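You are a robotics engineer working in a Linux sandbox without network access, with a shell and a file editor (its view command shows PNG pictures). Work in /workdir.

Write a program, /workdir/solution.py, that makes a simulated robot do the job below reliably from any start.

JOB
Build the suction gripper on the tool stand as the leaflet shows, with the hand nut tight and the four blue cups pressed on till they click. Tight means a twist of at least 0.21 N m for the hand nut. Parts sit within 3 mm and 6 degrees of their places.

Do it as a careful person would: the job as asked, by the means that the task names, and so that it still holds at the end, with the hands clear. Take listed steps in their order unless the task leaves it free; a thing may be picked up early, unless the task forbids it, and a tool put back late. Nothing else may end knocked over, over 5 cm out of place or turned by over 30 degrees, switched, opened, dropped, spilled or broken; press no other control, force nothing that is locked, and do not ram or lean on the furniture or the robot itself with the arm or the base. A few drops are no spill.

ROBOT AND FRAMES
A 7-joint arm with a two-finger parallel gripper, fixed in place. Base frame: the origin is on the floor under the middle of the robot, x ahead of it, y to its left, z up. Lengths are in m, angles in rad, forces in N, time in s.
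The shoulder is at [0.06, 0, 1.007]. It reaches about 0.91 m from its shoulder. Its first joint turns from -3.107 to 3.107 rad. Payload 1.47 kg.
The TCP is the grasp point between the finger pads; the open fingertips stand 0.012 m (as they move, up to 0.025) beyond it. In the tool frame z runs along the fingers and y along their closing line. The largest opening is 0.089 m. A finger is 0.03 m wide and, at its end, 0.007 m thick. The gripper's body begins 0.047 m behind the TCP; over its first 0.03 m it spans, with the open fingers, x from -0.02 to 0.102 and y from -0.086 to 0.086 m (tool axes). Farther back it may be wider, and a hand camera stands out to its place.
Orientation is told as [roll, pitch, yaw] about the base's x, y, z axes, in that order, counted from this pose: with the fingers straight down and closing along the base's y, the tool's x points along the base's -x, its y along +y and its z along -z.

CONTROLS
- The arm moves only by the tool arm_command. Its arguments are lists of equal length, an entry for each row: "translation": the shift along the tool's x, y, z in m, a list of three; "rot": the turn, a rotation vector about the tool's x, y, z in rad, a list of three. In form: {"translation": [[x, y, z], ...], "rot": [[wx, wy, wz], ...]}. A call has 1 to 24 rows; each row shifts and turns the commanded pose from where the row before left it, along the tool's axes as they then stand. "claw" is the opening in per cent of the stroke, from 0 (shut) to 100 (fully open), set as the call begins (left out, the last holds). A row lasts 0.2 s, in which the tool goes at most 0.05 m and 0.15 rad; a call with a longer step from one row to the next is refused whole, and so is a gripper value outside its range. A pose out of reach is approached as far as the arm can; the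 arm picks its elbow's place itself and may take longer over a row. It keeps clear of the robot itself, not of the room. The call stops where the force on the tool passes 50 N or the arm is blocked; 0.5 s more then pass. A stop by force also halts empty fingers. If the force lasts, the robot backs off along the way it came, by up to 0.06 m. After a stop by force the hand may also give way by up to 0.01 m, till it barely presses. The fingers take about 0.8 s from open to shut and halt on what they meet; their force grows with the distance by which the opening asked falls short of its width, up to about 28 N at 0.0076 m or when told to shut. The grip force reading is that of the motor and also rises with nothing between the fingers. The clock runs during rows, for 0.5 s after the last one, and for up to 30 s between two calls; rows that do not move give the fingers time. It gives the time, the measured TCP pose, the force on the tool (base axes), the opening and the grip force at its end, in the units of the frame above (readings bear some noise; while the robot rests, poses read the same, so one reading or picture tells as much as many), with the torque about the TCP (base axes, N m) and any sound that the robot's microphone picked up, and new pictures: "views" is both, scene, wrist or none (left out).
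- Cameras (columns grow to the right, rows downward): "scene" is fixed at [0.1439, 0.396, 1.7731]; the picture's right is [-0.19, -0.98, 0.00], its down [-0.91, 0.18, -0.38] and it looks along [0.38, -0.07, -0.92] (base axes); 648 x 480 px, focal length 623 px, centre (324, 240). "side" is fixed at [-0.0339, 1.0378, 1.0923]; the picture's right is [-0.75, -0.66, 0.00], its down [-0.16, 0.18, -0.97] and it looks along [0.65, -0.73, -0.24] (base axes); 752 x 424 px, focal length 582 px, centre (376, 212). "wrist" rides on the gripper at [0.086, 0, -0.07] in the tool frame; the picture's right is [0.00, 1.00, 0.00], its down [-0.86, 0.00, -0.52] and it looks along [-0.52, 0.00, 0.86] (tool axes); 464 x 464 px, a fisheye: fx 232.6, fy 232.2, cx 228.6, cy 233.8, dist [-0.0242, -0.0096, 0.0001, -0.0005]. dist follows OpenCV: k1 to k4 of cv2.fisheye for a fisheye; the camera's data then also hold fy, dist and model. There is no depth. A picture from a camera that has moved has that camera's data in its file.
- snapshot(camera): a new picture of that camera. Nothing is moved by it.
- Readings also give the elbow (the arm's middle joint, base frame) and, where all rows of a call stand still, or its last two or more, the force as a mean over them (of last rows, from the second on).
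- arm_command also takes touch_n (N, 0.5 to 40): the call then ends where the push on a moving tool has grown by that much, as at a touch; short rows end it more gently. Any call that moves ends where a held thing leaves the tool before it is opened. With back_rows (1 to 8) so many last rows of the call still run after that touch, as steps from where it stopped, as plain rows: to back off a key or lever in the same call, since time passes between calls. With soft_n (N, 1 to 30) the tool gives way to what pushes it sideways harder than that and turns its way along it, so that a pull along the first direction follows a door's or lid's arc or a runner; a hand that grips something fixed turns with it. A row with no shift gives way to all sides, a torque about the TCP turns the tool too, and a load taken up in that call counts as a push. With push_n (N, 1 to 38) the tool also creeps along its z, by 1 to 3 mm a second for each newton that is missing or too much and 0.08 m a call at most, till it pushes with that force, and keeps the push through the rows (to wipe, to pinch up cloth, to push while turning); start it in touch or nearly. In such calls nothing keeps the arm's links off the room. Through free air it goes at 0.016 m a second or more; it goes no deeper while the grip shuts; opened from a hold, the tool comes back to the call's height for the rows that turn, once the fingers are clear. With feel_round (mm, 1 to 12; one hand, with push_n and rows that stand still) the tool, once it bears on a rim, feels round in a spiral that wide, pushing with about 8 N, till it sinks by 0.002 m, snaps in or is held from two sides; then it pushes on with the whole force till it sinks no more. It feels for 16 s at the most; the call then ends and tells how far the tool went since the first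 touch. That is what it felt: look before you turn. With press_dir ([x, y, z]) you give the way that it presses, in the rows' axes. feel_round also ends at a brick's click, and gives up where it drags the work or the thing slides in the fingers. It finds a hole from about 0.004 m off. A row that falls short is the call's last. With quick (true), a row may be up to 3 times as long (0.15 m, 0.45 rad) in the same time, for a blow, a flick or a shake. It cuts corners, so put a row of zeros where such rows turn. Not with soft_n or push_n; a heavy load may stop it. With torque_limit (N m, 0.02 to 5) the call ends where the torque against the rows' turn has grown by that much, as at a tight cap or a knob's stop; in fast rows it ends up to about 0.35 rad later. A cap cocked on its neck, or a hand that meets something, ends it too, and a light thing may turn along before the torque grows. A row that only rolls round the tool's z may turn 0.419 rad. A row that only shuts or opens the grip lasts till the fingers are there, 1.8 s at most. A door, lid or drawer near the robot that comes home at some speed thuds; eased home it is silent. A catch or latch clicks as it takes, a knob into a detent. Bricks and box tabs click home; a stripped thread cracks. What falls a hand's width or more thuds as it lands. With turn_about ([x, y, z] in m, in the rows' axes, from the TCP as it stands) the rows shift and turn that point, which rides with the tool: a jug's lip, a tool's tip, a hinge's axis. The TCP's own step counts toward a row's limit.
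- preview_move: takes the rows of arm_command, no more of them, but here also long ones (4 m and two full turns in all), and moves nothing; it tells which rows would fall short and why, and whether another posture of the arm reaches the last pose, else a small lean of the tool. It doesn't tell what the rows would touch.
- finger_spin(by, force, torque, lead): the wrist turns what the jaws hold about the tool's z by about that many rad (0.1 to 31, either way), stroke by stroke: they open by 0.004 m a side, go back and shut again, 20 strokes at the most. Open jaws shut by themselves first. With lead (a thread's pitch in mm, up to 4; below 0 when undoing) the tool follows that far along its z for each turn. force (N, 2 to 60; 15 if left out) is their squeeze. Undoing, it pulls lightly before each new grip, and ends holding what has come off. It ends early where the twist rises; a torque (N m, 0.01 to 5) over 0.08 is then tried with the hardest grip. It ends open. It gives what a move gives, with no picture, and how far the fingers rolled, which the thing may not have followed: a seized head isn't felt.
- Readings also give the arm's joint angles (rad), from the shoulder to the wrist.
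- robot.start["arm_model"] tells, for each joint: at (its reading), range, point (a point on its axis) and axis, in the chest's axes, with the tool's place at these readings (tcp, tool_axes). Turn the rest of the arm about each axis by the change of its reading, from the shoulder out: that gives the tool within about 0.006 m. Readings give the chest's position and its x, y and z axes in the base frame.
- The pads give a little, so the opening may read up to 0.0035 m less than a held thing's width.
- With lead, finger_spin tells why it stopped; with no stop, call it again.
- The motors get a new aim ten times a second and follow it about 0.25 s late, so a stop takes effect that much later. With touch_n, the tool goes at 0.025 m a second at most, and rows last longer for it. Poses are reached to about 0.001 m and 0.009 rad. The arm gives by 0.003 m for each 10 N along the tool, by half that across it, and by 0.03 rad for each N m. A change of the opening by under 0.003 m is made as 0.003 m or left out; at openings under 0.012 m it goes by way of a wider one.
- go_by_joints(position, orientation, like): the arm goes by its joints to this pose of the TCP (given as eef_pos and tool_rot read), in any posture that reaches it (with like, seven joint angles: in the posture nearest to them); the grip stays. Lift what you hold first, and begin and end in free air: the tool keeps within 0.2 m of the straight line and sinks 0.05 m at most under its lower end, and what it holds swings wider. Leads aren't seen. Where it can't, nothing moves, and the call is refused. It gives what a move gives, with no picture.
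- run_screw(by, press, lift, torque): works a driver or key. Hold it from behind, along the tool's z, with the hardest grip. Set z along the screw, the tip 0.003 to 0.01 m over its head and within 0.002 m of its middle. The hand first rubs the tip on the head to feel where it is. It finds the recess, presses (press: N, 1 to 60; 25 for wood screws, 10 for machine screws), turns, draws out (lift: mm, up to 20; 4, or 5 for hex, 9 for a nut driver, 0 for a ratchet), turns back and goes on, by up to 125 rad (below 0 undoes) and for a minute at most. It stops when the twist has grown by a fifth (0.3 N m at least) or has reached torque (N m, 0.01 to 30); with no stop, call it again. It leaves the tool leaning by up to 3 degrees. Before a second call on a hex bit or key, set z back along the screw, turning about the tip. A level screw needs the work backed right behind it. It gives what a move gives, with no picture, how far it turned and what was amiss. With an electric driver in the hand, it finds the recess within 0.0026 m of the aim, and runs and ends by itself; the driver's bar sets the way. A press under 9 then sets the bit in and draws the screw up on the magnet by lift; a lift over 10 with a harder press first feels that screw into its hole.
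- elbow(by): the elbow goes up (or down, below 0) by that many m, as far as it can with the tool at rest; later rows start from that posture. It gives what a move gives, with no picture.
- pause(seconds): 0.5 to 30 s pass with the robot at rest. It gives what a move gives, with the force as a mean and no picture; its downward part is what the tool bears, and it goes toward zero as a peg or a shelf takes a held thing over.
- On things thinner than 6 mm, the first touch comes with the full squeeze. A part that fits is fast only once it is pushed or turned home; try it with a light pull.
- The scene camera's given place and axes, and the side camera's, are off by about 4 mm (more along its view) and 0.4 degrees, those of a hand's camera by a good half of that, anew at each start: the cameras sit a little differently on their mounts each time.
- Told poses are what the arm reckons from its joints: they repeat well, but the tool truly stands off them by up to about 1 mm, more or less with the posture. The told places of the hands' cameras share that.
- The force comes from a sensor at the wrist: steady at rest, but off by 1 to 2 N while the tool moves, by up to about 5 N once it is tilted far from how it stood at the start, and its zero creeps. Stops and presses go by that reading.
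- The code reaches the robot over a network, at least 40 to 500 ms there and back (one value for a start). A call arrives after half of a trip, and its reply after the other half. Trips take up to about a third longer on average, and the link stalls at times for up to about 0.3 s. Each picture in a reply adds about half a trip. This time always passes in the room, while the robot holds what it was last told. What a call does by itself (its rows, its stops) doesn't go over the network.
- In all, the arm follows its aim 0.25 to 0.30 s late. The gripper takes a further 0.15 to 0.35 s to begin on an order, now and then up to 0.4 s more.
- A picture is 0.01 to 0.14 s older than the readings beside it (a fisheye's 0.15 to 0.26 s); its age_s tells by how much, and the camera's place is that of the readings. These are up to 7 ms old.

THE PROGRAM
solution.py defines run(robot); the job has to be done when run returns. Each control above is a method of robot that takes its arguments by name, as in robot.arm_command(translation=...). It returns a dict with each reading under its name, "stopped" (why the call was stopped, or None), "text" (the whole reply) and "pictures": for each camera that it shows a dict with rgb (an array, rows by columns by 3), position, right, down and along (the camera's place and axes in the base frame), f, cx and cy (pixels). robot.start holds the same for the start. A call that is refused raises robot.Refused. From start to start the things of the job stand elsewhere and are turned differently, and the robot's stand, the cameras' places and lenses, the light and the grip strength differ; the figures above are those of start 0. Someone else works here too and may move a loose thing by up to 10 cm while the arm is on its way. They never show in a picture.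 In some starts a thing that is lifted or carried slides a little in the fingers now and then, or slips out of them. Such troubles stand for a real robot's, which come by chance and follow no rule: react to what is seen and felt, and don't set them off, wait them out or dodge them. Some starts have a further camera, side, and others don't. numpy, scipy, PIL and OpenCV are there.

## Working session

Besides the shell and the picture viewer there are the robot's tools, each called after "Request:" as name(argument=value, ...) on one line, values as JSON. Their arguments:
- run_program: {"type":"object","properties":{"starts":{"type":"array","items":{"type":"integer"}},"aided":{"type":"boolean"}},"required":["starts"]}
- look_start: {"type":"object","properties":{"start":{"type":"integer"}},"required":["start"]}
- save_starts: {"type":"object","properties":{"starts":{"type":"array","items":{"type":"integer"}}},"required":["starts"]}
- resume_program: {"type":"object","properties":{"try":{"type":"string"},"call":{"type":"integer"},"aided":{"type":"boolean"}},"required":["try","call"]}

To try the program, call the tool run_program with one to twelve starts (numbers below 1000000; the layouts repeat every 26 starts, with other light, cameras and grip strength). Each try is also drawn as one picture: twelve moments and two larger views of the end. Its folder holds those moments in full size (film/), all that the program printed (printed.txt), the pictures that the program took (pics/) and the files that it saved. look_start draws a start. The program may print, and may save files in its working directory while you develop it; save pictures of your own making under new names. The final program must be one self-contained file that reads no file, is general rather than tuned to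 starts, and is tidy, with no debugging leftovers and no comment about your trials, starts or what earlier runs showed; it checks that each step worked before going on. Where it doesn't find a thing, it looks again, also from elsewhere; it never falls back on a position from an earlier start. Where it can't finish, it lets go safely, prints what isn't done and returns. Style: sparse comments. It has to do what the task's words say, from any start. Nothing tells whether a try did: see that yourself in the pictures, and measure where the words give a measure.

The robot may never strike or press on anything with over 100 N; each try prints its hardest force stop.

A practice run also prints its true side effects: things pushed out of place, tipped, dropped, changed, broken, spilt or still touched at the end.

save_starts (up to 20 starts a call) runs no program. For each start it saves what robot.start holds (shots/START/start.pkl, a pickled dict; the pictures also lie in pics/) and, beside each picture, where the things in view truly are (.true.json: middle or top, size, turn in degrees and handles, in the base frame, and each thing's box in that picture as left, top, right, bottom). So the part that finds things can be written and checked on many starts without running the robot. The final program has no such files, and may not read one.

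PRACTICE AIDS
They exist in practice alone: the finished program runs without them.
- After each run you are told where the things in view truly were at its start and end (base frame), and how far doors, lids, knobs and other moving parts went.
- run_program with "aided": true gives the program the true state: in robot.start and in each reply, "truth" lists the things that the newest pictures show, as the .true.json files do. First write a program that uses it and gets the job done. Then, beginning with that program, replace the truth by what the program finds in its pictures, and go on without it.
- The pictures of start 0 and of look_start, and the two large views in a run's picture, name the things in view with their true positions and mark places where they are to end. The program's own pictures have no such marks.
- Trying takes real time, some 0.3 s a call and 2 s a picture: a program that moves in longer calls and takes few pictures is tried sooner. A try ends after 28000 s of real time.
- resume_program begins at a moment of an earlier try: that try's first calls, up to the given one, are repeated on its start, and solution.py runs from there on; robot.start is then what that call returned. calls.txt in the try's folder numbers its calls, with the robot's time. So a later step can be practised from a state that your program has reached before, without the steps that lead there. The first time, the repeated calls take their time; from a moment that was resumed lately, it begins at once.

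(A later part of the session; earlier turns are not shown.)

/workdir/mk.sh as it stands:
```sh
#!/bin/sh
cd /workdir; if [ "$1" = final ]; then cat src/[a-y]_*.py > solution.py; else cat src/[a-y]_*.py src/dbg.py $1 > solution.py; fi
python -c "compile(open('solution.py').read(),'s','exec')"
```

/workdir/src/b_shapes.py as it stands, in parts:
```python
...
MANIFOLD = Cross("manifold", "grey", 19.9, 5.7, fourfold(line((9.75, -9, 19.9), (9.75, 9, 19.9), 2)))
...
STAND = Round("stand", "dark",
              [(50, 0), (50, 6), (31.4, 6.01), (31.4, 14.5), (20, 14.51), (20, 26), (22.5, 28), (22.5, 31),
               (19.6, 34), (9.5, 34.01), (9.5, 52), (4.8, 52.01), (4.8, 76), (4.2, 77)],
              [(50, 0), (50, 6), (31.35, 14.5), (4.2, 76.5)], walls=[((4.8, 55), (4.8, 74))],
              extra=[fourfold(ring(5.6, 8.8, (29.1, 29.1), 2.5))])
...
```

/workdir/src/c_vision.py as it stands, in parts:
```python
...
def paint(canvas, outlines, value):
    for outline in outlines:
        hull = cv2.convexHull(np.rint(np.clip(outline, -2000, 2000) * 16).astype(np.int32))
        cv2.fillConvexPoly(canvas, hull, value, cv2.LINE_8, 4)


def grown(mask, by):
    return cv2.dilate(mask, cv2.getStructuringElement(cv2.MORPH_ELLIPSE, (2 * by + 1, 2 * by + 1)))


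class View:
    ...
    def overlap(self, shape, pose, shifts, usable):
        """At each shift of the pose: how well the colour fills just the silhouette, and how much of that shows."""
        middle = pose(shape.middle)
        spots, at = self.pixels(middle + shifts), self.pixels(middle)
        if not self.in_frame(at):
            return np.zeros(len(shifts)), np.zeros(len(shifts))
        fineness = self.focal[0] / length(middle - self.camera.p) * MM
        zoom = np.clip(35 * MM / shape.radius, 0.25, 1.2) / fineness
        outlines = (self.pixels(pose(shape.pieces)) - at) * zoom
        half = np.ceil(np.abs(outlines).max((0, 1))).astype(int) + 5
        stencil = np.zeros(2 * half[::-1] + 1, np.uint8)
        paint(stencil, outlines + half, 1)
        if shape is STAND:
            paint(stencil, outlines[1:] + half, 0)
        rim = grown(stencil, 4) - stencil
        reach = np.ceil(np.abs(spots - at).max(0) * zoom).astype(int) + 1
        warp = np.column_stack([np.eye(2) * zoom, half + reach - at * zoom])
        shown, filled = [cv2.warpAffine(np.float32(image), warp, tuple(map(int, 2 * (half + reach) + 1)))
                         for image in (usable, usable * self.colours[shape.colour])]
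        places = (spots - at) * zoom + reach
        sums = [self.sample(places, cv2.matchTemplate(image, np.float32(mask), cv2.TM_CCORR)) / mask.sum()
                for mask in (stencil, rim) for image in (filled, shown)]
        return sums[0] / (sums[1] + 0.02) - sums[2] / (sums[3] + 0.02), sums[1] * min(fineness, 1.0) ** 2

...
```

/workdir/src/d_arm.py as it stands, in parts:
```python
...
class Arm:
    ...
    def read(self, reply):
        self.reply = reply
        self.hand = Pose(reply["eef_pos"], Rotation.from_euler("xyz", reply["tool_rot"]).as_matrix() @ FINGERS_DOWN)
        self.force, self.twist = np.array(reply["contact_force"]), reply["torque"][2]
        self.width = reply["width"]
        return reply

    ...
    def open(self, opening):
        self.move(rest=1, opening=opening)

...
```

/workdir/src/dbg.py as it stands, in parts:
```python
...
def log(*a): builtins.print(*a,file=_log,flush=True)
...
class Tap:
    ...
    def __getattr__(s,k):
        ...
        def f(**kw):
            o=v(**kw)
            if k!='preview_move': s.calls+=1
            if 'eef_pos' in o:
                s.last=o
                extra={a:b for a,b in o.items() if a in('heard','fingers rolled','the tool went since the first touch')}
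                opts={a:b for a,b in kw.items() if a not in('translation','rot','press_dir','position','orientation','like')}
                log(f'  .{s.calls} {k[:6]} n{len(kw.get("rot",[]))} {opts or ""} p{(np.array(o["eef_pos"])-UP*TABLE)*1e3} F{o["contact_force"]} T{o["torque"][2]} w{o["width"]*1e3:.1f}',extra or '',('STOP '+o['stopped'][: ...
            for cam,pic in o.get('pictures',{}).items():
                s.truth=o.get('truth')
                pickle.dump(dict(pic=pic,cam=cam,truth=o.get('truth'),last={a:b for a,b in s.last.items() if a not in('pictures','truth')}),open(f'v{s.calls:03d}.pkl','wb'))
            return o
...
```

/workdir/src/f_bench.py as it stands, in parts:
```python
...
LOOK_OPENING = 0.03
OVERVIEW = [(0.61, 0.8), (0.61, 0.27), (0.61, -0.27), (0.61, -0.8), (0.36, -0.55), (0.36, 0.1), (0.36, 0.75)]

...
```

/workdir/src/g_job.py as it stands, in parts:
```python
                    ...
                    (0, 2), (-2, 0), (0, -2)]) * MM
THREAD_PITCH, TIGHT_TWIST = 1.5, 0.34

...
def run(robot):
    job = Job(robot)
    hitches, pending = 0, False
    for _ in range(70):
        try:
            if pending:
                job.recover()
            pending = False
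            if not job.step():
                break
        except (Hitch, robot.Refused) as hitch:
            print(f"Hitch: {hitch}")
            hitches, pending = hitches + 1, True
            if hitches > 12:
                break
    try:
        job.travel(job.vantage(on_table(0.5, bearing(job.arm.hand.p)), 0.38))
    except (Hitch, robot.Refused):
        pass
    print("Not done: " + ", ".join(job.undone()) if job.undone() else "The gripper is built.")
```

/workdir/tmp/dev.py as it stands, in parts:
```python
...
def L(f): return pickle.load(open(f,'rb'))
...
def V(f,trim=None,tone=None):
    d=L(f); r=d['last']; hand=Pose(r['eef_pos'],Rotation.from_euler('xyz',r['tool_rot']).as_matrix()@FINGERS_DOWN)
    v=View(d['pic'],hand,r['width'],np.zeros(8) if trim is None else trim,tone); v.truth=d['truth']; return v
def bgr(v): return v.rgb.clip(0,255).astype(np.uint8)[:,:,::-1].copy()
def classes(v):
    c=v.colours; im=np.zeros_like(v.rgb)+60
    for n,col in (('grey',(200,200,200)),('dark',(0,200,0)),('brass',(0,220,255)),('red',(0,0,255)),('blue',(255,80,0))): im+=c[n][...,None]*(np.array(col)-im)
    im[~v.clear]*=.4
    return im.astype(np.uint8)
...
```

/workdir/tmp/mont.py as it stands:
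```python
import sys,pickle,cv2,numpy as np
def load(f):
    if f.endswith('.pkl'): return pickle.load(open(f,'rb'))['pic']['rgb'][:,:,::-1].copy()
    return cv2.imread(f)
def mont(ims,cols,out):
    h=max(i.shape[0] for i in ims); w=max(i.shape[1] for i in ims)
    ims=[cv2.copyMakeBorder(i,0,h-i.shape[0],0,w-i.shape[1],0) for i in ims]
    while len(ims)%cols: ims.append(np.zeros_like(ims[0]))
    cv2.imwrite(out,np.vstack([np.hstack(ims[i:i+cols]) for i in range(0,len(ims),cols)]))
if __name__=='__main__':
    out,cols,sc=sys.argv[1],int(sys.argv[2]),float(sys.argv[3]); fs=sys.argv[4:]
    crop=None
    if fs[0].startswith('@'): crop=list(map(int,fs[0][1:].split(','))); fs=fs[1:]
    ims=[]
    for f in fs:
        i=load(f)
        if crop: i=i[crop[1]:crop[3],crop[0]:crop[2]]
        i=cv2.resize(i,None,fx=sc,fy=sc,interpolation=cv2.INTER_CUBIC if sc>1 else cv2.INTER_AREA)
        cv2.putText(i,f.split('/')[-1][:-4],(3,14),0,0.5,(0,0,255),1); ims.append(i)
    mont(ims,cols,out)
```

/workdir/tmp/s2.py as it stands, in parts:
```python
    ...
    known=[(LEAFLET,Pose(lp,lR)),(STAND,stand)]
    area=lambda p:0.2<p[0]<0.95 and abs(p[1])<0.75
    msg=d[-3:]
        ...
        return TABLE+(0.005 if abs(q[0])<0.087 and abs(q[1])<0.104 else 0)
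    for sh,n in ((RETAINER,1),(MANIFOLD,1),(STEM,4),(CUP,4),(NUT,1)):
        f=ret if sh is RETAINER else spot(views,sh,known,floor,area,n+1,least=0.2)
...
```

```bash
cd /workdir; head -150 runs/014_start0/log.txt | cut -c1-210
```

```text
[0] step t=0.0
[0] get_bearings t=0.0
  .1 go_by_ n0  p[395.  344.6 276.1] F[-0.2, 0.4, 0.1] T-0.03 w88.7  
[1] overview  t=2.6
  .2 arm_co n3 {'claw': 33.82187147688839} p[393.7 344.7 274.8] F[-0.1, 0.4, 0.0] T-0.03 w30.1  
  .4 arm_co n11 {'claw': 33.82187147688839} p[523.2 127.6 275.3] F[0.0, 0.4, -0.2] T-0.04 w30.1  
  .6 arm_co n11 {'claw': 33.82187147688839} p[ 523.2 -128.5  275.5] F[-0.1, 0.3, -0.4] T-0.01 w30.1  
  .8 arm_co n11 {'claw': 33.82187147688839} p[ 394.9 -344.4  275. ] F[-0.1, 0.4, -0.7] T-0.03 w30.1  
  .10 arm_co n8 {'claw': 33.82187147688839} p[ 357.5 -182.4  298.4] F[0.0, 0.0, -0.3] T0.0 w30.1  
  .12 arm_co n10 {'claw': 33.82187147688839} p[408.9  34.8 298.5] F[-0.2, 0.0, 0.0] T0.02 w30.1  
  .14 arm_co n10 {'claw': 33.82187147688839} p[315.4 238.3 299.1] F[0.1, 0.2, -0.2] T-0.01 w30.1  
  spot stand ['0.61 [591.5 353.2   0. ] y0.0 a[0. 0.]']
  .16 arm_co n15 {'claw': 33.82187147688839} p[583.2 379.5 158. ] F[-0.2, 0.2, 0.2] T0.0 w30.1  
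  .18 arm_co n16 {'claw': 33.82187147688839} p[560.6 333.5 154.6] F[0.1, 0.5, -0.2] T-0.03 w30.1  
  .20 arm_co n16 {'claw': 33.82187147688839} p[612.2 334.2 158.6] F[0.1, 0.4, -0.2] T0.0 w30.1  
  spot tray ['0.84 [576.6 147.1   0. ] y0.0 a[0. 0.]']
  spot retainer ['0.69 [690.8 520.1  16. ] y0.0 a[0. 0.]']
  spot manifold []
  spot stem ['0.72 [668.8 344.4   0. ] y0.0 a[0. 0.]', '0.71 [698.1 270.    0. ] y0.0 a[0. 0.]', '0.70 [452.9 303.2   0. ] y0.0 a[0. 0.]', '0.70 [740.7 258.2   0. ] y0.0 a[0. 0.]']
  spot cup ['0.79 [519.2 288.3   0. ] y0.0 a[0. 0.]', '0.78 [555.1 188.    5. ] y0.0 a[0. 0.]', '0.74 [470.1 -40.4   0. ] y0.0 a[0. 0.]', '0.74 [398.1 265.1   0. ] y0.0 a[0. 0.]']
  spot nut ['0.73 [569.1 452.9   0. ] y0.0 a[0. 0.]']
[21] step t=34.7
[21] overview  t=34.7
  .22 arm_co n17 {'claw': 33.82187147688839} p[394.9 344.  274.9] F[0.2, 0.1, -0.1] T0.0 w30.1  
  .24 arm_co n11 {'claw': 33.82187147688839} p[522.9 128.  275.7] F[0.1, 0.1, -0.1] T-0.03 w30.1  
  .26 arm_co n11 {'claw': 33.82187147688839} p[ 523.5 -127.7  275.2] F[0.2, 0.2, -0.1] T-0.03 w30.1  
  .28 arm_co n11 {'claw': 33.82187147688839} p[ 393.2 -343.7  275.8] F[0.1, 0.1, -0.3] T0.0 w30.1  
  .30 arm_co n8 {'claw': 33.82187147688839} p[ 357.8 -183.1  299.4] F[0.0, -0.1, -0.2] T-0.01 w30.1  
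  .32 arm_co n10 {'claw': 33.82187147688839} p[407.9  35.7 298.5] F[-0.3, 0.1, -0.1] T0.0 w30.1  
  .34 arm_co n10 {'claw': 33.82187147688839} p[315.6 237.9 300. ] F[0.1, -0.1, -0.1] T-0.01 w30.1  
  spot manifold []
  .36 arm_co n10 {'claw': 33.82187147688839} p[461.3 368.7 174.7] F[-0.1, 0.3, -0.4] T-0.02 w30.1  
  .38 arm_co n8 {'claw': 33.82187147688839} p[556.6 226.4 175.6] F[-0.2, 0.4, -0.3] T-0.04 w30.1  
  spot manifold []
  spot manifold []
  spot manifold []
  spot manifold []
  spot manifold []
[39] overview  t=84.7
  .40 arm_co n14 {'claw': 33.82187147688839} p[299.3 417.  275.5] F[-0.1, 0.1, 0.1] T-0.02 w30.1  
  .42 arm_co n11 {'claw': 33.82187147688839} p[476.  238.7 276.8] F[-0.2, 0.0, -0.1] T-0.01 w30.1  
  .44 arm_co n11 {'claw': 33.82187147688839} p[541.   -9.9 274.3] F[0.1, 0.2, -0.4] T-0.02 w30.1  
  .46 arm_co n11 {'claw': 33.82187147688839} p[ 467.6 -250.2  276.5] F[-0.3, 0.3, -0.1] T-0.01 w30.1  
  .48 arm_co n8 {'claw': 33.82187147688839} p[ 394.5 -103.3  299.3] F[0.0, -0.2, -0.3] T0.0 w30.1  
  .50 arm_co n10 {'claw': 33.82187147688839} p[387.6 120.1 297.2] F[-0.1, 0.3, -0.1] T-0.02 w30.1  
  .52 arm_co n10 {'claw': 33.82187147688839} p[249.3 293.9 298.9] F[-0.1, 0.2, 0.0] T-0.02 w30.1  
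  spot manifold []
  .54 arm_co n11 {'claw': 33.82187147688839} p[462.5 368.2 175.1] F[-0.4, 0.2, -0.2] T-0.04 w30.1  
  .56 arm_co n8 {'claw': 33.82187147688839} p[556.2 226.1 176.5] F[-0.2, 0.1, 0.0] T-0.03 w30.1  
  spot manifold []
  spot manifold []
  spot manifold []
  spot manifold []
  spot manifold []
[57] overview  t=112.8
  .58 arm_co n7 {'claw': 33.82187147688839} p[468.6 251.7 274.6] F[-0.1, 0.1, -0.2] T-0.02 w30.1  
  .60 arm_co n11 {'claw': 33.82187147688839} p[538.3   9.1 275.4] F[-0.3, 0.5, -0.3] T-0.04 w30.1  
  .62 arm_co n11 {'claw': 33.82187147688839} p[ 475.6 -238.2  275.7] F[0.0, 0.1, -0.4] T-0.01 w30.1  
  .64 arm_co n11 {'claw': 33.82187147688839} p[ 298.7 -416.6  276.3] F[-0.3, 0.5, -0.5] T-0.01 w30.1  
  .66 arm_co n8 {'claw': 33.82187147688839} p[ 304.2 -250.9  298.9] F[-0.1, 0.2, -0.3] T0.0 w30.1  
  .68 arm_co n10 {'claw': 33.82187147688839} p[406.1 -51.3 298.5] F[-0.3, 0.1, -0.4] T0.0 w30.1  
  .70 arm_co n10 {'claw': 33.82187147688839} p[367.2 167.3 299.3] F[0.2, -0.1, -0.2] T0.0 w30.1  
  spot manifold []
  .72 arm_co n10 {'claw': 33.82187147688839} p[555.8 227.3 174.4] F[0.0, 0.2, -0.1] T-0.01 w30.1  
  .74 arm_co n8 {'claw': 33.82187147688839} p[461.3 368.1 176.2] F[-0.1, 0.3, 0.1] T-0.03 w30.1  
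  spot manifold []
  spot manifold []
  spot manifold []
  spot manifold []
  spot manifold []
HITCH no manifold is to be found
[75] recover t=139.9
  .76 arm_co n1 {'claw': 33.93461104847801} p[461.4 367.9 176.1] F[-0.1, 0.4, 0.1] T-0.03 w30.1  
[76] inspect t=141.0
  .77 arm_co n3 {'claw': 33.82187147688839} p[462.3 367.8 176.3] F[0.0, 0.4, 0.0] T-0.05 w30.1  
  .79 arm_co n8 {'claw': 33.82187147688839} p[555.7 226.1 175.4] F[-0.2, 0.1, 0.2] T-0.02 w30.1  
  fit@80 inspect stand [590.  350.2   0.4] y0.0 a[ 0. -0.] d[0.7 0.1 0. ] s0.82 
  spot manifold []
[80] step t=144.8
[80] overview  t=144.8
  .81 arm_co n10 {'claw': 33.82187147688839} p[394.4 345.2 275.2] F[0.0, 0.1, 0.0] T-0.01 w30.1  
  .83 arm_co n11 {'claw': 33.82187147688839} p[523.5 128.3 276.6] F[-0.3, 0.5, -0.2] T-0.03 w30.1  
  .85 arm_co n11 {'claw': 33.82187147688839} p[ 522.8 -128.7  275.4] F[-0.2, 0.7, 0.0] T-0.04 w30.1  
  .87 arm_co n11 {'claw': 33.82187147688839} p[ 394.9 -344.4  275. ] F[-0.1, 0.3, -0.4] T0.0 w30.1  
  .89 arm_co n8 {'claw': 33.82187147688839} p[ 358.  -181.9  300. ] F[0.2, -0.1, -0.3] T0.0 w30.1  
  .91 arm_co n10 {'claw': 33.82187147688839} p[408.8  34.7 298.7] F[0.1, -0.1, -0.3] T-0.01 w30.1  
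  .93 arm_co n10 {'claw': 33.82187147688839} p[315.2 238.7 299. ] F[-0.1, -0.1, 0.0] T-0.01 w30.1  
  spot manifold []
  .95 arm_co n10 {'claw': 33.82187147688839} p[463.2 368.  175. ] F[-0.2, 0.0, -0.1] T-0.02 w30.1  
  .97 arm_co n8 {'claw': 33.82187147688839} p[556.6 226.3 175.6] F[-0.3, 0.4, -0.3] T-0.04 w30.1  
  spot manifold []
  spot manifold []
  spot manifold []
  spot manifold []
  spot manifold []
[98] overview  t=172.9
  .99 arm_co n14 {'claw': 33.82187147688839} p[300.3 418.2 275.1] F[-0.1, 0.2, -0.4] T-0.02 w30.1  
  .101 arm_co n11 {'claw': 33.82187147688839} p[476.6 238.6 277.1] F[-0.3, 0.3, -0.4] T-0.03 w30.1  
  .103 arm_co n11 {'claw': 33.82187147688839} p[540.6  -9.4 275.1] F[-0.1, 0.1, 0.0] T-0.01 w30.1  
  .105 arm_co n11 {'claw': 33.82187147688839} p[ 468.  -250.2  276.2] F[-0.2, 0.2, -0.4] T0.0 w30.1  
  .107 arm_co n8 {'claw': 33.82187147688839} p[ 394.3 -103.   298.1] F[-0.1, 0.2, -0.3] T-0.01 w30.1  
  .109 arm_co n10 {'claw': 33.82187147688839} p[389.3 119.8 298.8] F[0.0, 0.2, -0.2] T-0.01 w30.1  
  .111 arm_co n10 {'claw': 33.82187147688839} p[248.6 293.8 298.9] F[0.1, 0.2, -0.2] T0.0 w30.1  
  spot manifold []
  .113 arm_co n11 {'claw': 33.82187147688839} p[462.8 368.2 175.5] F[-0.2, 0.2, -0.2] T-0.03 w30.1  
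  .115 arm_co n8 {'claw': 33.82187147688839} p[557.2 225.9 175. ] F[0.1, 0.3, -0.2] T-0.01 w30.1  
  spot manifold []
  spot manifold []
  spot manifold []
  spot manifold []
  spot manifold []
[116] overview  t=201.3
  .117 arm_co n7 {'claw': 33.82187147688839} p[469.  251.4 275.9] F[0.0, 0.2, -0.2] T-0.02 w30.1  
  .119 arm_co n11 {'claw': 33.82187147688839} p[541.1   9.2 275.3] F[-0.2, 0.4, 0.0] T-0.04 w30.1  
  .121 arm_co n11 {'claw': 33.82187147688839} p[ 476.5 -238.5  275.6] F[-0.1, 0.6, -0.7] T-0.03 w30.1  
  .123 arm_co n11 {'claw': 33.82187147688839} p[ 299.5 -415.8  275.7] F[0.2, 0.3, -0.5] T-0.02 w30.1  
  .125 arm_co n8 {'claw': 33.82187147688839} p[ 304.  -251.4  298.9] F[-0.2, -0.2, -0.4] T-0.01 w30.1  
  .127 arm_co n10 {'claw': 33.82187147688839} p[406.1 -51.8 298.7] F[-0.1, 0.0, -0.1] T0.0 w30.1  
  .129 arm_co n10 {'claw': 33.82187147688839} p[366.  167.8 298. ] F[0.0, 0.1, -0.1] T-0.02 w30.1  
  spot manifold []
  .131 arm_co n10 {'claw': 33.82187147688839} p[556.7 226.5 174.6] F[-0.4, 0.2, -0.2] T-0.03 w30.1  
  .133 arm_co n8 {'claw': 33.82187147688839} p[462.9 368.  175.3] F[0.0, 0.3, 0.0] T-0.02 w30.1  
  spot manifold []
  spot manifold []
  spot manifold []
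  spot manifold []
  spot manifold []
HITCH no manifold is to be found
[134] recover t=228.0
  .135 arm_co n1 {'claw': 33.93461104847801} p[462.8 368.2 175.3] F[-0.2, 0.5, -0.1] T-0.03 w30.1  
[135] inspect t=229.2
  .136 arm_co n3 {'claw': 33.82187147688839} p[463.2 368.3 174.9] F[-0.3, 0.8, -0.6] T-0.04 w30.1  
  .138 arm_co n8 {'claw': 33.82187147688839} p[557.  226.9 176. ] F[-0.1, 0.5, 0.0] T-0.04 w30.1  
  fit@139 inspect stand [589.5 350.2   0.4] y0.0 a[ 0. -0.] d[-0.5 -0.   0. ] s0.67 
  spot manifold []
[139] step t=232.9
[139] overview  t=232.9
  .140 arm_co n10 {'claw': 33.82187147688839} p[394.6 344.2 276.2] F[0.2, 0.3, -0.3] T-0.01 w30.1  
  .142 arm_co n11 {'claw': 33.82187147688839} p[524.2 129.2 275.4] F[-0.2, 0.3, -0.4] T-0.02 w30.1  
  .144 arm_co n11 {'claw': 33.82187147688839} p[ 521.2 -129.1  274.7] F[-0.1, 0.5, -0.3] T-0.04 w30.1  
  .146 arm_co n11 {'claw': 33.82187147688839} p[ 394.8 -344.3  276.2] F[-0.2, 0.4, -0.2] T-0.02 w30.1  
  .148 arm_co n8 {'claw': 33.82187147688839} p[ 358.9 -182.2  298.4] F[0.1, 0.2, -0.4] T0.0 w30.1  
  .150 arm_co n10 {'claw': 33.82187147688839} p[408.4  35.  298.9] F[0.2, 0.0, -0.3] T-0.01 w30.1  
  .152 arm_co n10 {'claw': 33.82187147688839} p[316.  238.1 299.1] F[0.3, 0.1, -0.3] T0.0 w30.1  
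  spot manifold []
  .154 arm_co n10 {'claw': 33.82187147688839} p[462.4 368.  174.9] F[0.4, -0.1, 0.1] T0.01 w30.1  
  .156 arm_co n8 {'claw': 33.82187147688839} p[557.  227.2 176.1] F[0.0, 0.0, -0.2] T0.0 w30.1  
  spot manifold []
  spot manifold []
  spot manifold []
```

```bash
cd /workdir/tmp; cat > s4.py <<'EOF'
from dev import *
d='/workdir/runs/014_start0'
st=L(d+'/s021.pkl')
views=[V(f'{d}/v{n:03d}.pkl',st['trim'],st['tone']) for n in (3,5,15,17)]
mont([bgr(v) for v in views]+[classes(v) for v in views],4,'a.png')
EOF
python s4.py
```

```text
(no output)
```

View /workdir/tmp/a.png

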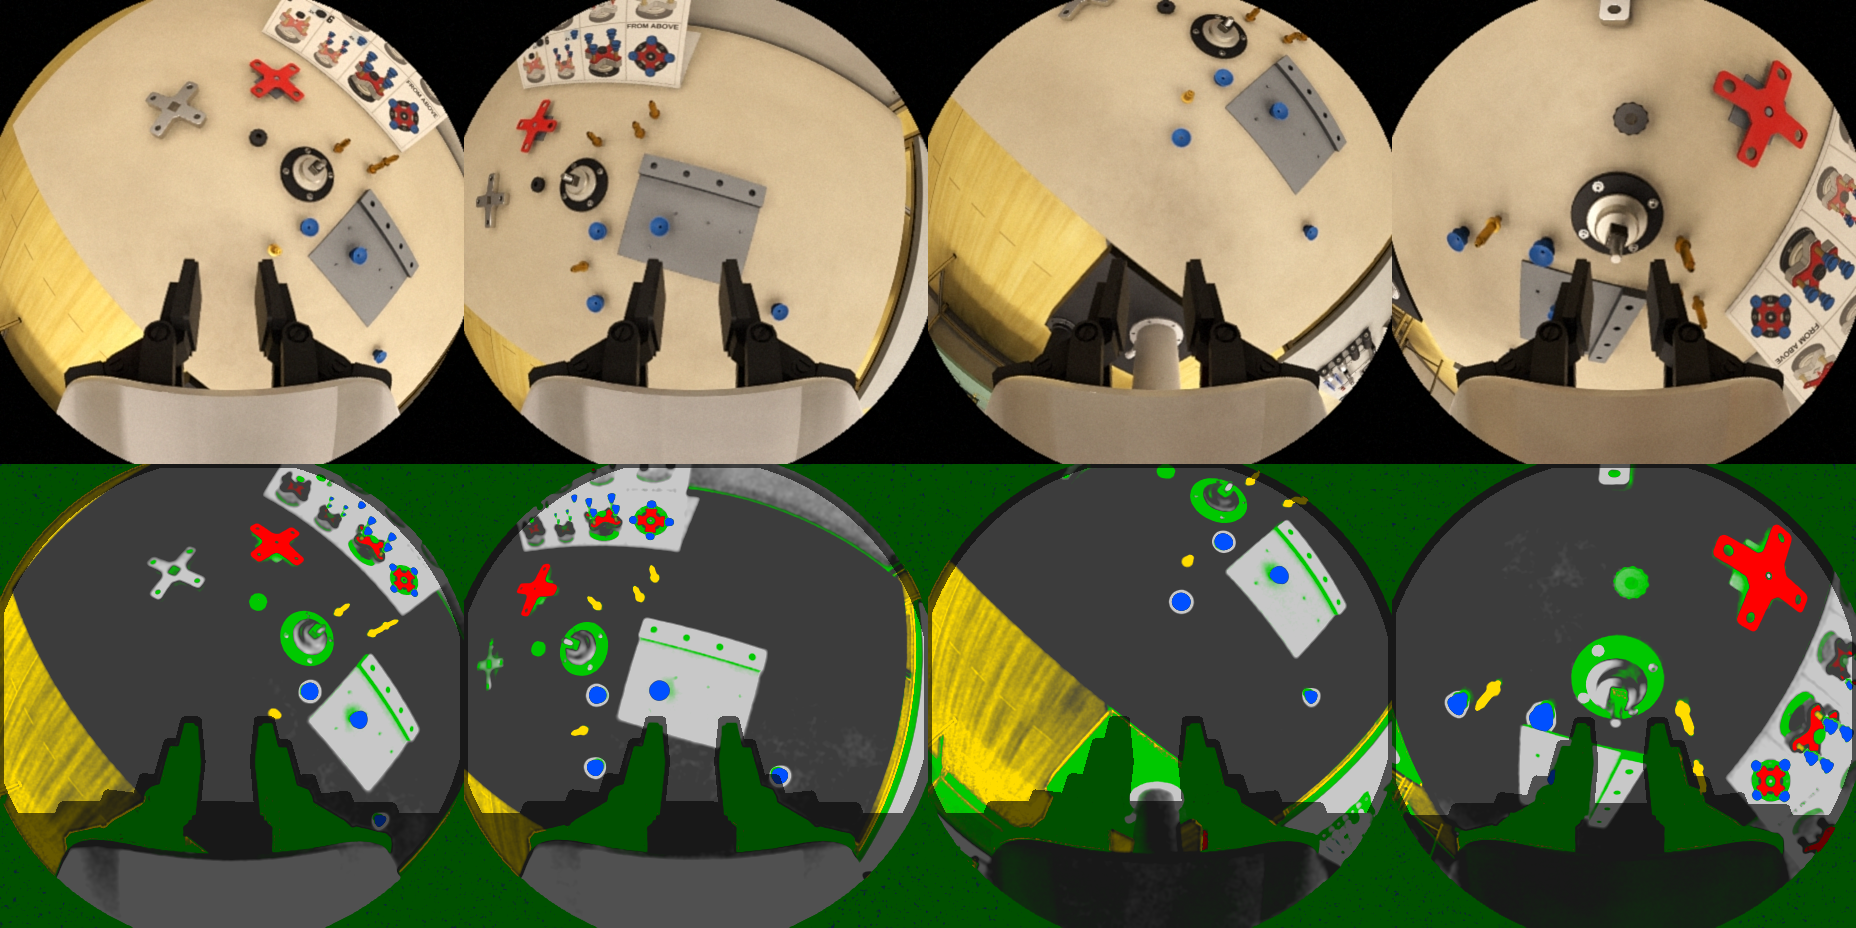

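```bash
cd /workdir; python - <<'EOF'
s=open('src/c_vision.py').read()
s=s.replace('''        if shape is STAND:
            paint(stencil, outlines[1:] + half, 0)
        rim = grown(stencil, 4) - stencil
''','''        rim = grown(stencil, 4) - stencil
        if shape is STAND:  # only its base is dark
            paint(stencil, outlines[1:] + half, 0)
        if shape is MANIFOLD:  # its sides mirror the table
            stencil[:] = 0
            paint(stencil, outlines[:, 1::2] + half, 1)
''')
open('src/c_vision.py','w').write(s)
s=open('src/f_bench.py').read()
s=s.replace("(0.36, -0.55), (0.36, 0.1), (0.36, 0.75)","(0.42, -0.55), (0.42, 0.1), (0.42, 0.75)")
open('src/f_bench.py','w').write(s)
s=open('src/dbg.py').read()
s=s.replace("""opts={a:b for a,b in kw.items() if a not in""","""opts=' '.join(f'{a}={b:.3g}' for a,b in kw.items() if a not in""").replace("""'orientation','like')}""","""'orientation','like'))""")
s=s.replace("""log(f'  .{s.calls} {k[:6]} n""","""log(f'  {"+" if extra or o["stopped"] or "touch_n" in kw else "."}{s.calls} {k[:3]} n""")
open('src/dbg.py','w').write(s)
EOF
cd tmp; sed -i 's/area=lambda p:0.2<p\[0\]<0.95 and abs(p\[1\])<0.75/area=lambda p:0.2<p[0]<0.95 and abs(p[1])<0.75 and not(Pose(lp,lR).local(p)[0]>0 and abs(Pose(lp,lR).local(p)[1])<.225)/; s/for sh,n in ((RETAINER,1),(MANIFOLD,1),(STEM,4),(CUP,4),(NUT,1))/for sh,n in ((MANIFOLD,1),)/' s2.py; python s2.py | cut -d'|' -f2 | tr '\n' ';'; python s1.py 104 105 127
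```

```text
 manifold 0.61:2 0.25(X [ 0.59 -0.46  0.75]) t 3.2; manifold 0.56:2 0.30(X [ 0.55 -0.73  0.75]) t 3.1; manifold 0.70:1 0.28(X [ 0.52 -0.51  0.75]) t 3.6; manifold 0.77:2 0.28(X [ 0.56 -0.73  0.75]) t 3.4; manifold 0.67:1 0.28(X [ 0.53 -0.51  0.75]) t 3.9; manifold 0.64:1 0.25(X [ 0.61 -0.46  0.75]) t 3.2; manifold 0.73:1 0.26(X [ 0.48 -0.51  0.75]) t 3.6; manifold 0.58:3 0.25(X [ 0.57 -0.46  0.75]) t 3.2; manifold 0.69:2 0.25(X [ 0.57 -0.63  0.75]) t 3.5; manifold 0.67:2 0.25(X [ 0.58 -0.46  0.75]) t 3.6; manifold 0.73:3 0.27(X [ 0.52 -0.51  0.75]) t 3.9; manifold 0.79:2 0.26(X [ 0.53 -0.51  0.75]) t 4.2; manifold 0.69:2 0.27(X [ 0.51 -0.51  0.75]) t 3.5; manifold 0.70:2 t 3.3; manifold 0.74:1 0.25(X [ 0.64 -0.58  0.75]) t 3.9; manifold 0.73:1 0.27(X [ 0.51 -0.51  0.75]) t 3.8; manifold 0.69:0 0.26(X [ 0.63 -0.63  0.75]) t 3.9; manifold 0.64:1 0.26(X [ 0.63 -0.63  0.75]) t 3.5; manifold 0.67:2 0.27(X [ 0.53 -0.51  0.75]) t 3.5; manifold 0.59:1 0.25(X [ 0.62 -0.63  0.75]) t 3.0; manifold 0.70:1 0.25(X [ 0.6  -0.46  0.75]) t 3.8; manifold 0.75:3 0.29(X [ 0.57 -0.73  0.75]) t 4.0; manifold 0.73:1 0.29(X [ 0.56 -0.73  0.75]) t 4.1; manifold 0.67:2 0.24(X [ 0.64 -0.42  0.75]) t 3.8;104 leaflet [-5. -6.] 0 stand 0.78 [-2.  -0.3  0. ] cal [ 0.41 -0.29  0.68] -0.2 trim [ 0.6 -0.  -2.9  2.4  0.7  1.3 -0.4  0.9] t [0.1 0.1 0.1 0.8]
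105 leaflet [ 1. -2.] 0 stand 0.63 [0.1 4.6 0. ] cal [-0.5  -1.49  0.27] -0.1 trim [ 0.8  0.2  0.2 -0.6  2.9 -1.  -1.3 -0.3] t [0.1 0.1 0.1 0.6]
127 leaflet [3. 2.] -1 stand 0.66 [-0.4  4.5  0. ] cal [ 0.89 -0.24  0.31] -0.2 trim [ 0.8 -1.   3.   0.4  3.8  5.5 -0.9  0. ] t [0.1 0.1 0.1 0.6]
```

```bash
cd /workdir; sed -i 's/if hitches > 12:/if hitches > MOST_HITCHES:/; s/^THREAD_PITCH, TIGHT_TWIST = 1.5, 0.34/THREAD_PITCH, TIGHT_TWIST = 1.5, 0.34\nMOST_HITCHES = 12/' src/g_job.py; echo "MOST_HITCHES=4" >> src/dbg.py; ./mk.sh
```

```text
(no output)
```

Request:
run_program(starts=[0], aided=true)

```text
start 0: the program ran to its end; ended at 1135 s after 707 calls; force stops 0; side effects: grip stem on the floor; picture: runs/015_start0/film.png
truly, at the start (base frame, m): cross manifold middle [0.507, 0.601, 0.75], turned 15.0 degrees; cross retainer middle [0.69, 0.52, 0.758], turned -90.0 degrees; brass stem middle [0.67, 0.344, 0.769], turned 136.0 degrees; brass stem middle [0.743, 0.258, 0.769], turned -3.0 degrees; brass stem middle [0.454, 0.302, 0.769], turned -47.0 degrees; brass stem middle [0.7, 0.27, 0.769], turned 123.0 degrees; suction cup middle [0.52, 0.288, 0.754], turned 115.0 degrees; suction cup middle [0.399, 0.265, 0.754], turned -6.0 degrees; suction cup middle [0.555, 0.188, 0.759], turned -150.0 degrees; suction cup middle [0.471, -0.041, 0.754], turned -88.0 degrees; hand nut middle [0.569, 0.453, 0.749], turned -63.0 degrees
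truly, at the end (base frame, m): cross manifold middle [0.589, 0.35, 0.785], turned 0.0 degrees; cross retainer middle [0.69, 0.52, 0.758], turned -90.0 degrees; brass stem middle [0.64, 0.35, 0.809], turned 139.0 degrees; brass stem middle [0.539, 0.35, 0.809], turned 14.0 degrees; brass stem middle [0.59, 0.401, 0.809], turned -43.0 degrees; brass stem middle [0.445, -0.466, 0.008], turned -177.0 degrees; suction cup middle [0.501, -0.166, 0.754], turned 97.0 degrees; suction cup middle [0.399, 0.265, 0.754], turned -6.0 degrees; suction cup middle [0.555, 0.188, 0.759], turned -150.0 degrees; suction cup middle [0.471, -0.041, 0.754], turned -88.0 degrees; hand nut middle [0.569, 0.453, 0.749], turned -63.0 degrees
Hitch: the part left the fingers
Hitch: the part left the fingers
Hitch: no stem is to be found
Hitch: no stem is to be found
Hitch: no stem is to be found
Not done: 1 x stem, 1 x retainer, 1 x nut, 4 x cup, tightening the nut
```

```bash
cd /workdir; grep -v '^  \.\|step\|spot' runs/015_start0/log.txt | cut -c1-170 | sed -n 3,105p
```

```text
[21] examine stem [669.  344.5   0. ] y0.0 a[0. 0.] t=34.6
  fit@25 measure stem [669.5 343.7  -0.2] y-4.8 a[ 0.1 -0.9] d[ 0.5 -1.3 -0.2] s0.75 | err [-0.5 -0.8  0.2] tilt 0
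  fit@25 measure stem [669.5 343.3   0. ] y-4.8 a[ 0. -0.] d[0.  0.1 0. ] s0.76 | err [-0.5 -0.7  0.4] tilt 0
  fit@25 measure stem [699.5 269.8   0.8] y5.1 a[-0.9 -0.4] d[ 0.6 -0.7  0.8] s0.75 | err [-1.  -0.4  1.2] tilt 0
  fit@25 measure stem [698.9 269.5   0. ] y5.1 a[-0. -0.] d[-0.1 -0.1  0. ] s0.74 | err [-1.1 -0.5  0.4] tilt 0
[25] move_aside stem [669.5 343.3   0. ] y-4.8 a[ 0. -0.] t=62.7
  plan stem 0.2s cost 0.06 swivel 0.00 tilt 0.10 -> [352.2 368.2   0. ] swivel 0.00 lean 0.00
[25] take  t=62.7
  fit@27 sight stem [668.4 344.5   0. ] y-4.8 a[ 0. -0.] d[-1.1  1.2 -0. ] s0.80 | err [-1.6  0.5  0.4] tilt 0
  +29 arm n6 touch_n=6 p[667.  344.3  53.3] F[-0.1, 0.1, 0.2] T0.0 w23.9  
  fit@32 sight stem [668.6 343.7  -0. ] y-4.8 a[ 0. -0.] d[ 0.2 -0.7 -0. ] s0.74 | err [-1.4 -0.3  0.4] tilt 0
  fit@34 in_hand stem [667.8 344.2  -0.6] y-4.8 a[-0.6  0.4] d[-0.4 -0.5 -0.5] s0.65 | err [-1.5 -0.6 -1.2] tilt 1
[36] set_down  t=76.0
  fit@38 in_hand stem [355.1 372.8  29.7] y17.9 a[-4.1 -4.7] d[1.6 2.8 0.2] s0.34 | err [ 0.   2.3 12.9] tilt 1
  +44 arm n13 touch_n=2.5 p[351.6 366.1  59.7] F[-0.1, -0.2, 0.2] T-0.01 w11.5  STOP stopped in row 4: the force on the tool changed by as much as was asked; the commande
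[47] examine cup [519.8 287.2   0. ] y0.0 a[0. 0.] t=91.8
  fit@51 measure stem [453.5 302.2  -0.2] y-1.2 a[-0.3 -0.1] d[ 0.4 -1.1 -0.2] s0.80 | err [-0.7  0.2  0.2] tilt 0
  fit@51 measure stem [453.3 302.1  -0. ] y-1.2 a[-0. -0.] d[ 0.  -0.1 -0. ] s0.83 | err [-0.7  0.1  0.4] tilt 0
  fit@51 measure cup [521.1 287.7  -0.7] y-0.0 a[-2.2 -1.5] d[ 0.8  0.1 -0.7] s0.93 | err [ 0.6 -0.7 -1.1] tilt 0
  fit@51 measure cup [520.2 287.2  -0. ] y0.0 a[-0. -0.] d[-0.4 -0.1 -0. ] s0.92 | err [ 0.2 -0.8 -0.4] tilt 0
[51] move_aside cup [520.2 287.2  -0. ] y0.0 a[-0. -0.] t=97.8
  plan cup 0.3s cost 0.07 swivel -0.60 tilt 0.00 -> [ 499.9 -165.6    0. ] swivel 0.00 lean 0.00
[51] take  t=97.8
  fit@53 sight cup [519.8 287.7  -0. ] y0.0 a[ 0. -0.] d[-0.4  0.5 -0. ] s0.88 | err [-0.2 -0.3 -0.4] tilt 0
  +56 arm n8 touch_n=6 p[520.2 286.5  35.5] F[0.1, -0.2, 0.1] T0.0 w42.5  
  fit@60 sight cup [519.5 287.5  -0. ] y0.0 a[ 0. -0.] d[-0.3 -0.2 -0. ] s0.73 | err [-0.5 -0.5 -0.4] tilt 0
  fit@62 in_hand cup [518.6 288.1  -1.2] y0.0 a[-0.3  0. ] d[-1.   0.2 -1.5] s0.37 | err [-2.5  0.1 -1.6] tilt 0
[64] set_down  t=115.3
  fit@66 in_hand cup [ 499.4 -163.8   28.2] y-17.9 a[-0.4 -0.3] d[-1.1  1.4 -1.7] s0.53 | err [-1.6  2.2 -2.1] tilt 0
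  +68 arm n13 touch_n=2.5 p[ 501.1 -165.7   33.7] F[0.1, 0.0, 0.3] T0.0 w20.1  STOP stopped in row 12: the force on the tool changed by as much as was asked; the commande
[71] examine manifold [506.4 601.3   0. ] y15.0 a[0. 0.] t=129.1
  fit@76 measure manifold [506.9 600.4  -0.9] y15.2 a[-0.1 -0.1] d[ 0.5 -0.9 -0.9] s0.79 | err [-0.1 -0.6 -1. ] tilt 0 yaw 15.0
  fit@76 measure manifold [506.9 600.3  -0. ] y15.2 a[-0. -0.] d[-0.  -0.1 -0. ] s0.72 | err [-0.1 -0.7 -0.1] tilt 0 yaw 15.0
  plan manifold 0.0s cost 0.20 swivel -0.70 tilt 0.20 -> [589.4 350.   34.9] swivel -0.58 lean 0.00
[76] take  t=139.1
  fit@78 sight manifold [506.9 600.6  -0. ] y15.3 a[-0. -0.] d[ 0.   0.3 -0. ] s0.68 | err [-0.1 -0.4 -0.1] tilt 0 yaw 15.0
  +81 arm n9 touch_n=6 p[465.4 589.4  31.4] F[-0.3, 0.1, -0.4] T-0.01 w37.5  
  fit@83 sight manifold [506.8 600.4  -0. ] y15.3 a[-0. -0.] d[-0.1 -0.2 -0. ] s0.42 | err [-0.2 -0.6 -0.1] tilt 0 yaw 15.0
  fit@85 in_hand manifold [506.6 599.8  -2.5] y15.3 a[0.2 0.1] d[-0.2 -0.4 -2.7] s0.86 | err [-0.4 -1.2 -2.5] tilt 0 yaw 15.0
[87] mount  t=153.7
  fit@90 in_hand manifold [588.7 349.2  82.6] y-0.2 a[3.3 0.3] d[-0.5 -0.6 -4.3] s0.83 | err [-0.8 -0.8 -1.5] tilt 4 yaw 0.0
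  fit@90 line_up group [-0.5 -0.2  0. ] y0.0 a[ 0. -0.] d[-0.5 -0.2 -0. ] s0.92 
  +93 arm n11 touch_n=3 p[546.5 350.1  85.5] F[-0.4, 0.2, -2.6] T-0.02 w26.0  
  fit@94 in_hand manifold [589.5 349.7  52.9] y-0.1 a[0.4 0. ] d[ 0.  -0.2 -2.5] s0.86 | err [-1.4 -0.3 -1.2] tilt 1 yaw 0.0
  fit@94 line_up group [-0.1 -0.6 -0. ] y0.0 a[-0. -0.] d[-0.1 -0.6  0. ] s0.93 
  +95 arm n15 touch_n=3 p[545.8 350.3  66.1] F[-0.5, -0.1, -1.6] T-0.02 w26.0  STOP stopped in row 15: the force on the tool changed by as much as was asked; the commande
[98] inspect manifold [589.1 350.   36.4] y-0.2 a[-0.1 -0.1] t=172.7
  fit@102 inspect stand [590.4 349.9   0.3] y-0.0 a[-0. -0.] d[ 1.  -0.1  0. ] s0.70 
  fit@102 measure manifold [589.9 350.3  35.1] y-0.1 a[-0.3 -0.2] d[ 0.8  0.3 -1.3] s0.80 | err [-0.2  0.3  0. ] tilt 0 yaw 0.0
  fit@102 measure manifold [589.8 350.3  34.9] y-0.1 a[-0. -0.] d[0. 0. 0.] s0.78 | err [-0.2  0.3 -0.1] tilt 0 yaw 0.0
[102] examine stem [698.9 269.5   0. ] y5.1 a[-0. -0.] t=177.8
  fit@106 measure stem [699.  269.5  -0.9] y2.2 a[-0.1 -0.6] d[-0.  -0.3 -0.9] s0.70 | err [-1.1 -0.8 -0.5] tilt 0
  fit@106 measure stem [698.9 269.3  -0. ] y2.2 a[ 0. -0.] d[-0.   0.1 -0. ] s0.69 | err [-1.1 -0.7  0.4] tilt 0
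  fit@106 measure stem [742.3 256.5  -0.3] y-7.8 a[-0.9 -0.4] d[ 0.9 -1.9 -0.3] s0.69 | err [-1.2 -1.7  0.1] tilt 0
  fit@106 measure stem [741.7 256.5  -0. ] y-7.8 a[-0. -0.] d[-0.1  0.1 -0. ] s0.70 | err [-1.3 -1.5  0.4] tilt 0
  plan stem 0.2s cost 0.11 swivel 0.00 tilt 0.10 -> [539.8 350.4  40.4] swivel 0.00 lean 0.00
[106] take  t=183.1
  fit@108 sight stem [699.1 270.5  -0. ] y2.2 a[ 0. -0.] d[ 0.1  1.3 -0. ] s0.85 | err [-0.9  0.5  0.4] tilt 0
  +111 arm n6 touch_n=6 p[698.  269.7  54.5] F[0.1, 0.4, 0.3] T-0.01 w23.6  
  fit@113 sight stem [698.9 269.8  -0. ] y2.2 a[ 0. -0.] d[-0.2 -0.7 -0. ] s0.76 | err [-1.1 -0.2  0.4] tilt 0
  fit@115 in_hand stem [697.8 269.6  -2.3] y2.2 a[-0.3 -0.7] d[-1.2 -0.8 -2.5] s0.71 | err [-2.3 -0.8 -1.9] tilt 0
[117] mount  t=196.5
  fit@120 in_hand stem [542.5 352.4  60.4] y15.6 a[-5.2 -4.1] d[-0.6 -0.5 -4.5] s0.59 | err [-1.2 -0.7 -4.3] tilt 0
  fit@120 line_up group [-0.8  0.4  0. ] y-0.0 a[0. 0.] d[-0.8  0.4 -0. ] s0.64 
  +125 arm n17 touch_n=3 p[540.8 352.  102.9] F[2.6, 0.7, 0.0] T0.01 w11.5  STOP stopped in row 13: the force on the tool changed by as much as was asked; the commanded p
  +127 arm n10 touch_n=7 p[541.  352.2  94.6] F[3.3, 0.2, 0.5] T0.0 w11.5  
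[129] inspect stem [540.4 351.7  41.2] y15.9 a[-0.6  0.3] t=216.0
  fit@133 inspect stand [590.4 349.4   0.3] y-0.0 a[-0. -0.] d[ 0.  -0.5  0. ] s0.77 
  fit@133 measure manifold [589.5 349.8  34.2] y-0.2 a[-0.2 -0.2] d[-0.3 -0.5 -0.7] s0.81 | err [-0.5 -0.2 -0.9] tilt 0 yaw 0.0
  fit@133 measure manifold [589.3 349.6  34.9] y-0.2 a[-0. -0.] d[-0.2 -0.1 -0. ] s0.79 | err [-0.7 -0.4 -0.1] tilt 0 yaw 0.0
  fit@133 measure stem [538.8 350.5  38.2] y15.6 a[ 0.4 -1. ] d[-1.1 -1.9 -3.1] s0.78 | err [-0.  -1.  -1.4] tilt 0
[133] examine stem [538.8 350.5  38.2] y15.6 a[ 0.4 -1. ] t=221.1
  fit@137 measure stem [538.7 350.   38.4] y12.0 a[ 0.7 -0.7] d[ 0.1 -0.3  0.2] s0.79 | err [ 0.1 -1.3 -1.2] tilt 0
[137] move_aside stem [538.7 350.   38.4] y12.0 a[ 0.7 -0.7] t=226.1
  plan stem 0.1s cost 0.26 swivel 0.20 tilt 0.00 -> [ 431.3 -288.2    0. ] swivel 0.00 lean 0.00
[137] take  t=226.1
  fit@139 sight stem [538.1 351.8  38.4] y11.9 a[ 0.7 -0.7] d[-0.7  1.7 -0. ] s0.80 | err [-0.6  0.4 -1.2] tilt 0
  +142 arm n4 touch_n=6 p[538.7 351.   92.5] F[0.1, 0.2, 0.3] T0.01 w23.6  
  fit@146 sight stem [537.2 350.5  38.4] y11.9 a[ 0.7 -0.7] d[-0.8 -1.3 -0. ] s0.74 | err [-1.4 -0.9 -1.2] tilt 0
  fit@148 in_hand stem [536.1 349.8  36.3] y11.8 a[-0.6 -2.4] d[-1.8 -1.5 -2.3] s0.64 | err [-3.2 -2.4 -4.3] tilt 0
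[150] set_down  t=240.7
  +151 arm n24  p[ 432.2 -289.   138.1] F[-0.2, 0.5, -0.4] T-0.01 w0.0 {'heard': 'thud'} STOP stopped in row 24: the held thing left the tool; the commanded pose is now t
  +152 pau n0 seconds=0.6 p[ 432.2 -288.9  138.1] F[-0.1, 0.5, -0.3] T-0.01 w0.0 {'heard': 'thud'} 
HITCH the part left the fingers
[152] recover t=247.7
[154] inspect t=250.2
  fit@158 inspect stand [590.4 349.5   0.3] y-0.0 a[-0. -0.] d[-0.   0.1  0. ] s0.78 
  fit@158 measure manifold [589.4 350.   34.1] y-0.3 a[-0.4 -0.2] d[ 0.   0.4 -0.8] s0.80 | err [-0.6 -0.  -1. ] tilt 0 yaw 0.0
  fit@158 measure manifold [589.2 349.8  34.9] y-0.3 a[-0. -0.] d[-0.2 -0.2 -0. ] s0.78 | err [-0.8 -0.2 -0.1] tilt 0 yaw 0.0
[158] overview  t=257.3
[176] overview  t=287.7
[194] overview  t=317.7
[212] examine stem [453.3 302.1  -0. ] y-1.2 a[-0. -0.] t=347.9
  fit@216 measure stem [453.9 301.7  -0.9] y1.4 a[ 0.1 -0.9] d[ 0.6 -0.8 -0.9] s0.83 | err [-0.1 -0.7 -0.5] tilt 0
  fit@216 measure stem [453.7 301.5  -0. ] y1.4 a[-0. -0.] d[-0.2  0.2 -0. ] s0.81 | err [-0.3 -0.5  0.4] tilt 0
  fit@216 measure cup [397.9 263.6  -0.5] y-0.0 a[1.4 1.4] d[ 0.2 -0.9 -0.5] s0.89 | err [-0.7 -1.  -0.9] tilt 0
  fit@216 measure cup [398.5 264.2  -0. ] y0.0 a[0. 0.] d[ 0.2  0.2 -0. ] s0.89 | err [-0.5 -0.8 -0.4] tilt 0
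  plan stem 0.2s cost 0.01 swivel 0.00 tilt 0.00 -> [589.4 399.8  40.4] swivel 0.00 lean 0.00
[216] take  t=353.1
  fit@218 sight stem [452.4 302.4  -0. ] y1.4 a[-0. -0.] d[-1.3  0.9  0. ] s0.88 | err [-1.6  0.4  0.4] tilt 0
  +221 arm n6 touch_n=6 p[452.6 301.3  54.3] F[0.2, 0.4, -0.1] T0.0 w23.9  
  fit@223 sight stem [452.5 302.   -0. ] y1.4 a[-0. -0.] d[ 0.1 -0.4 -0. ] s0.85 | err [-1.5  0.   0.4] tilt 0
  fit@225 in_hand stem [451.7 301.6  -1.3] y1.4 a[-0.2 -0.6] d[-0.7 -1.  -1.4] s0.71 | err [-2.4 -0.7 -0.9] tilt 0
```

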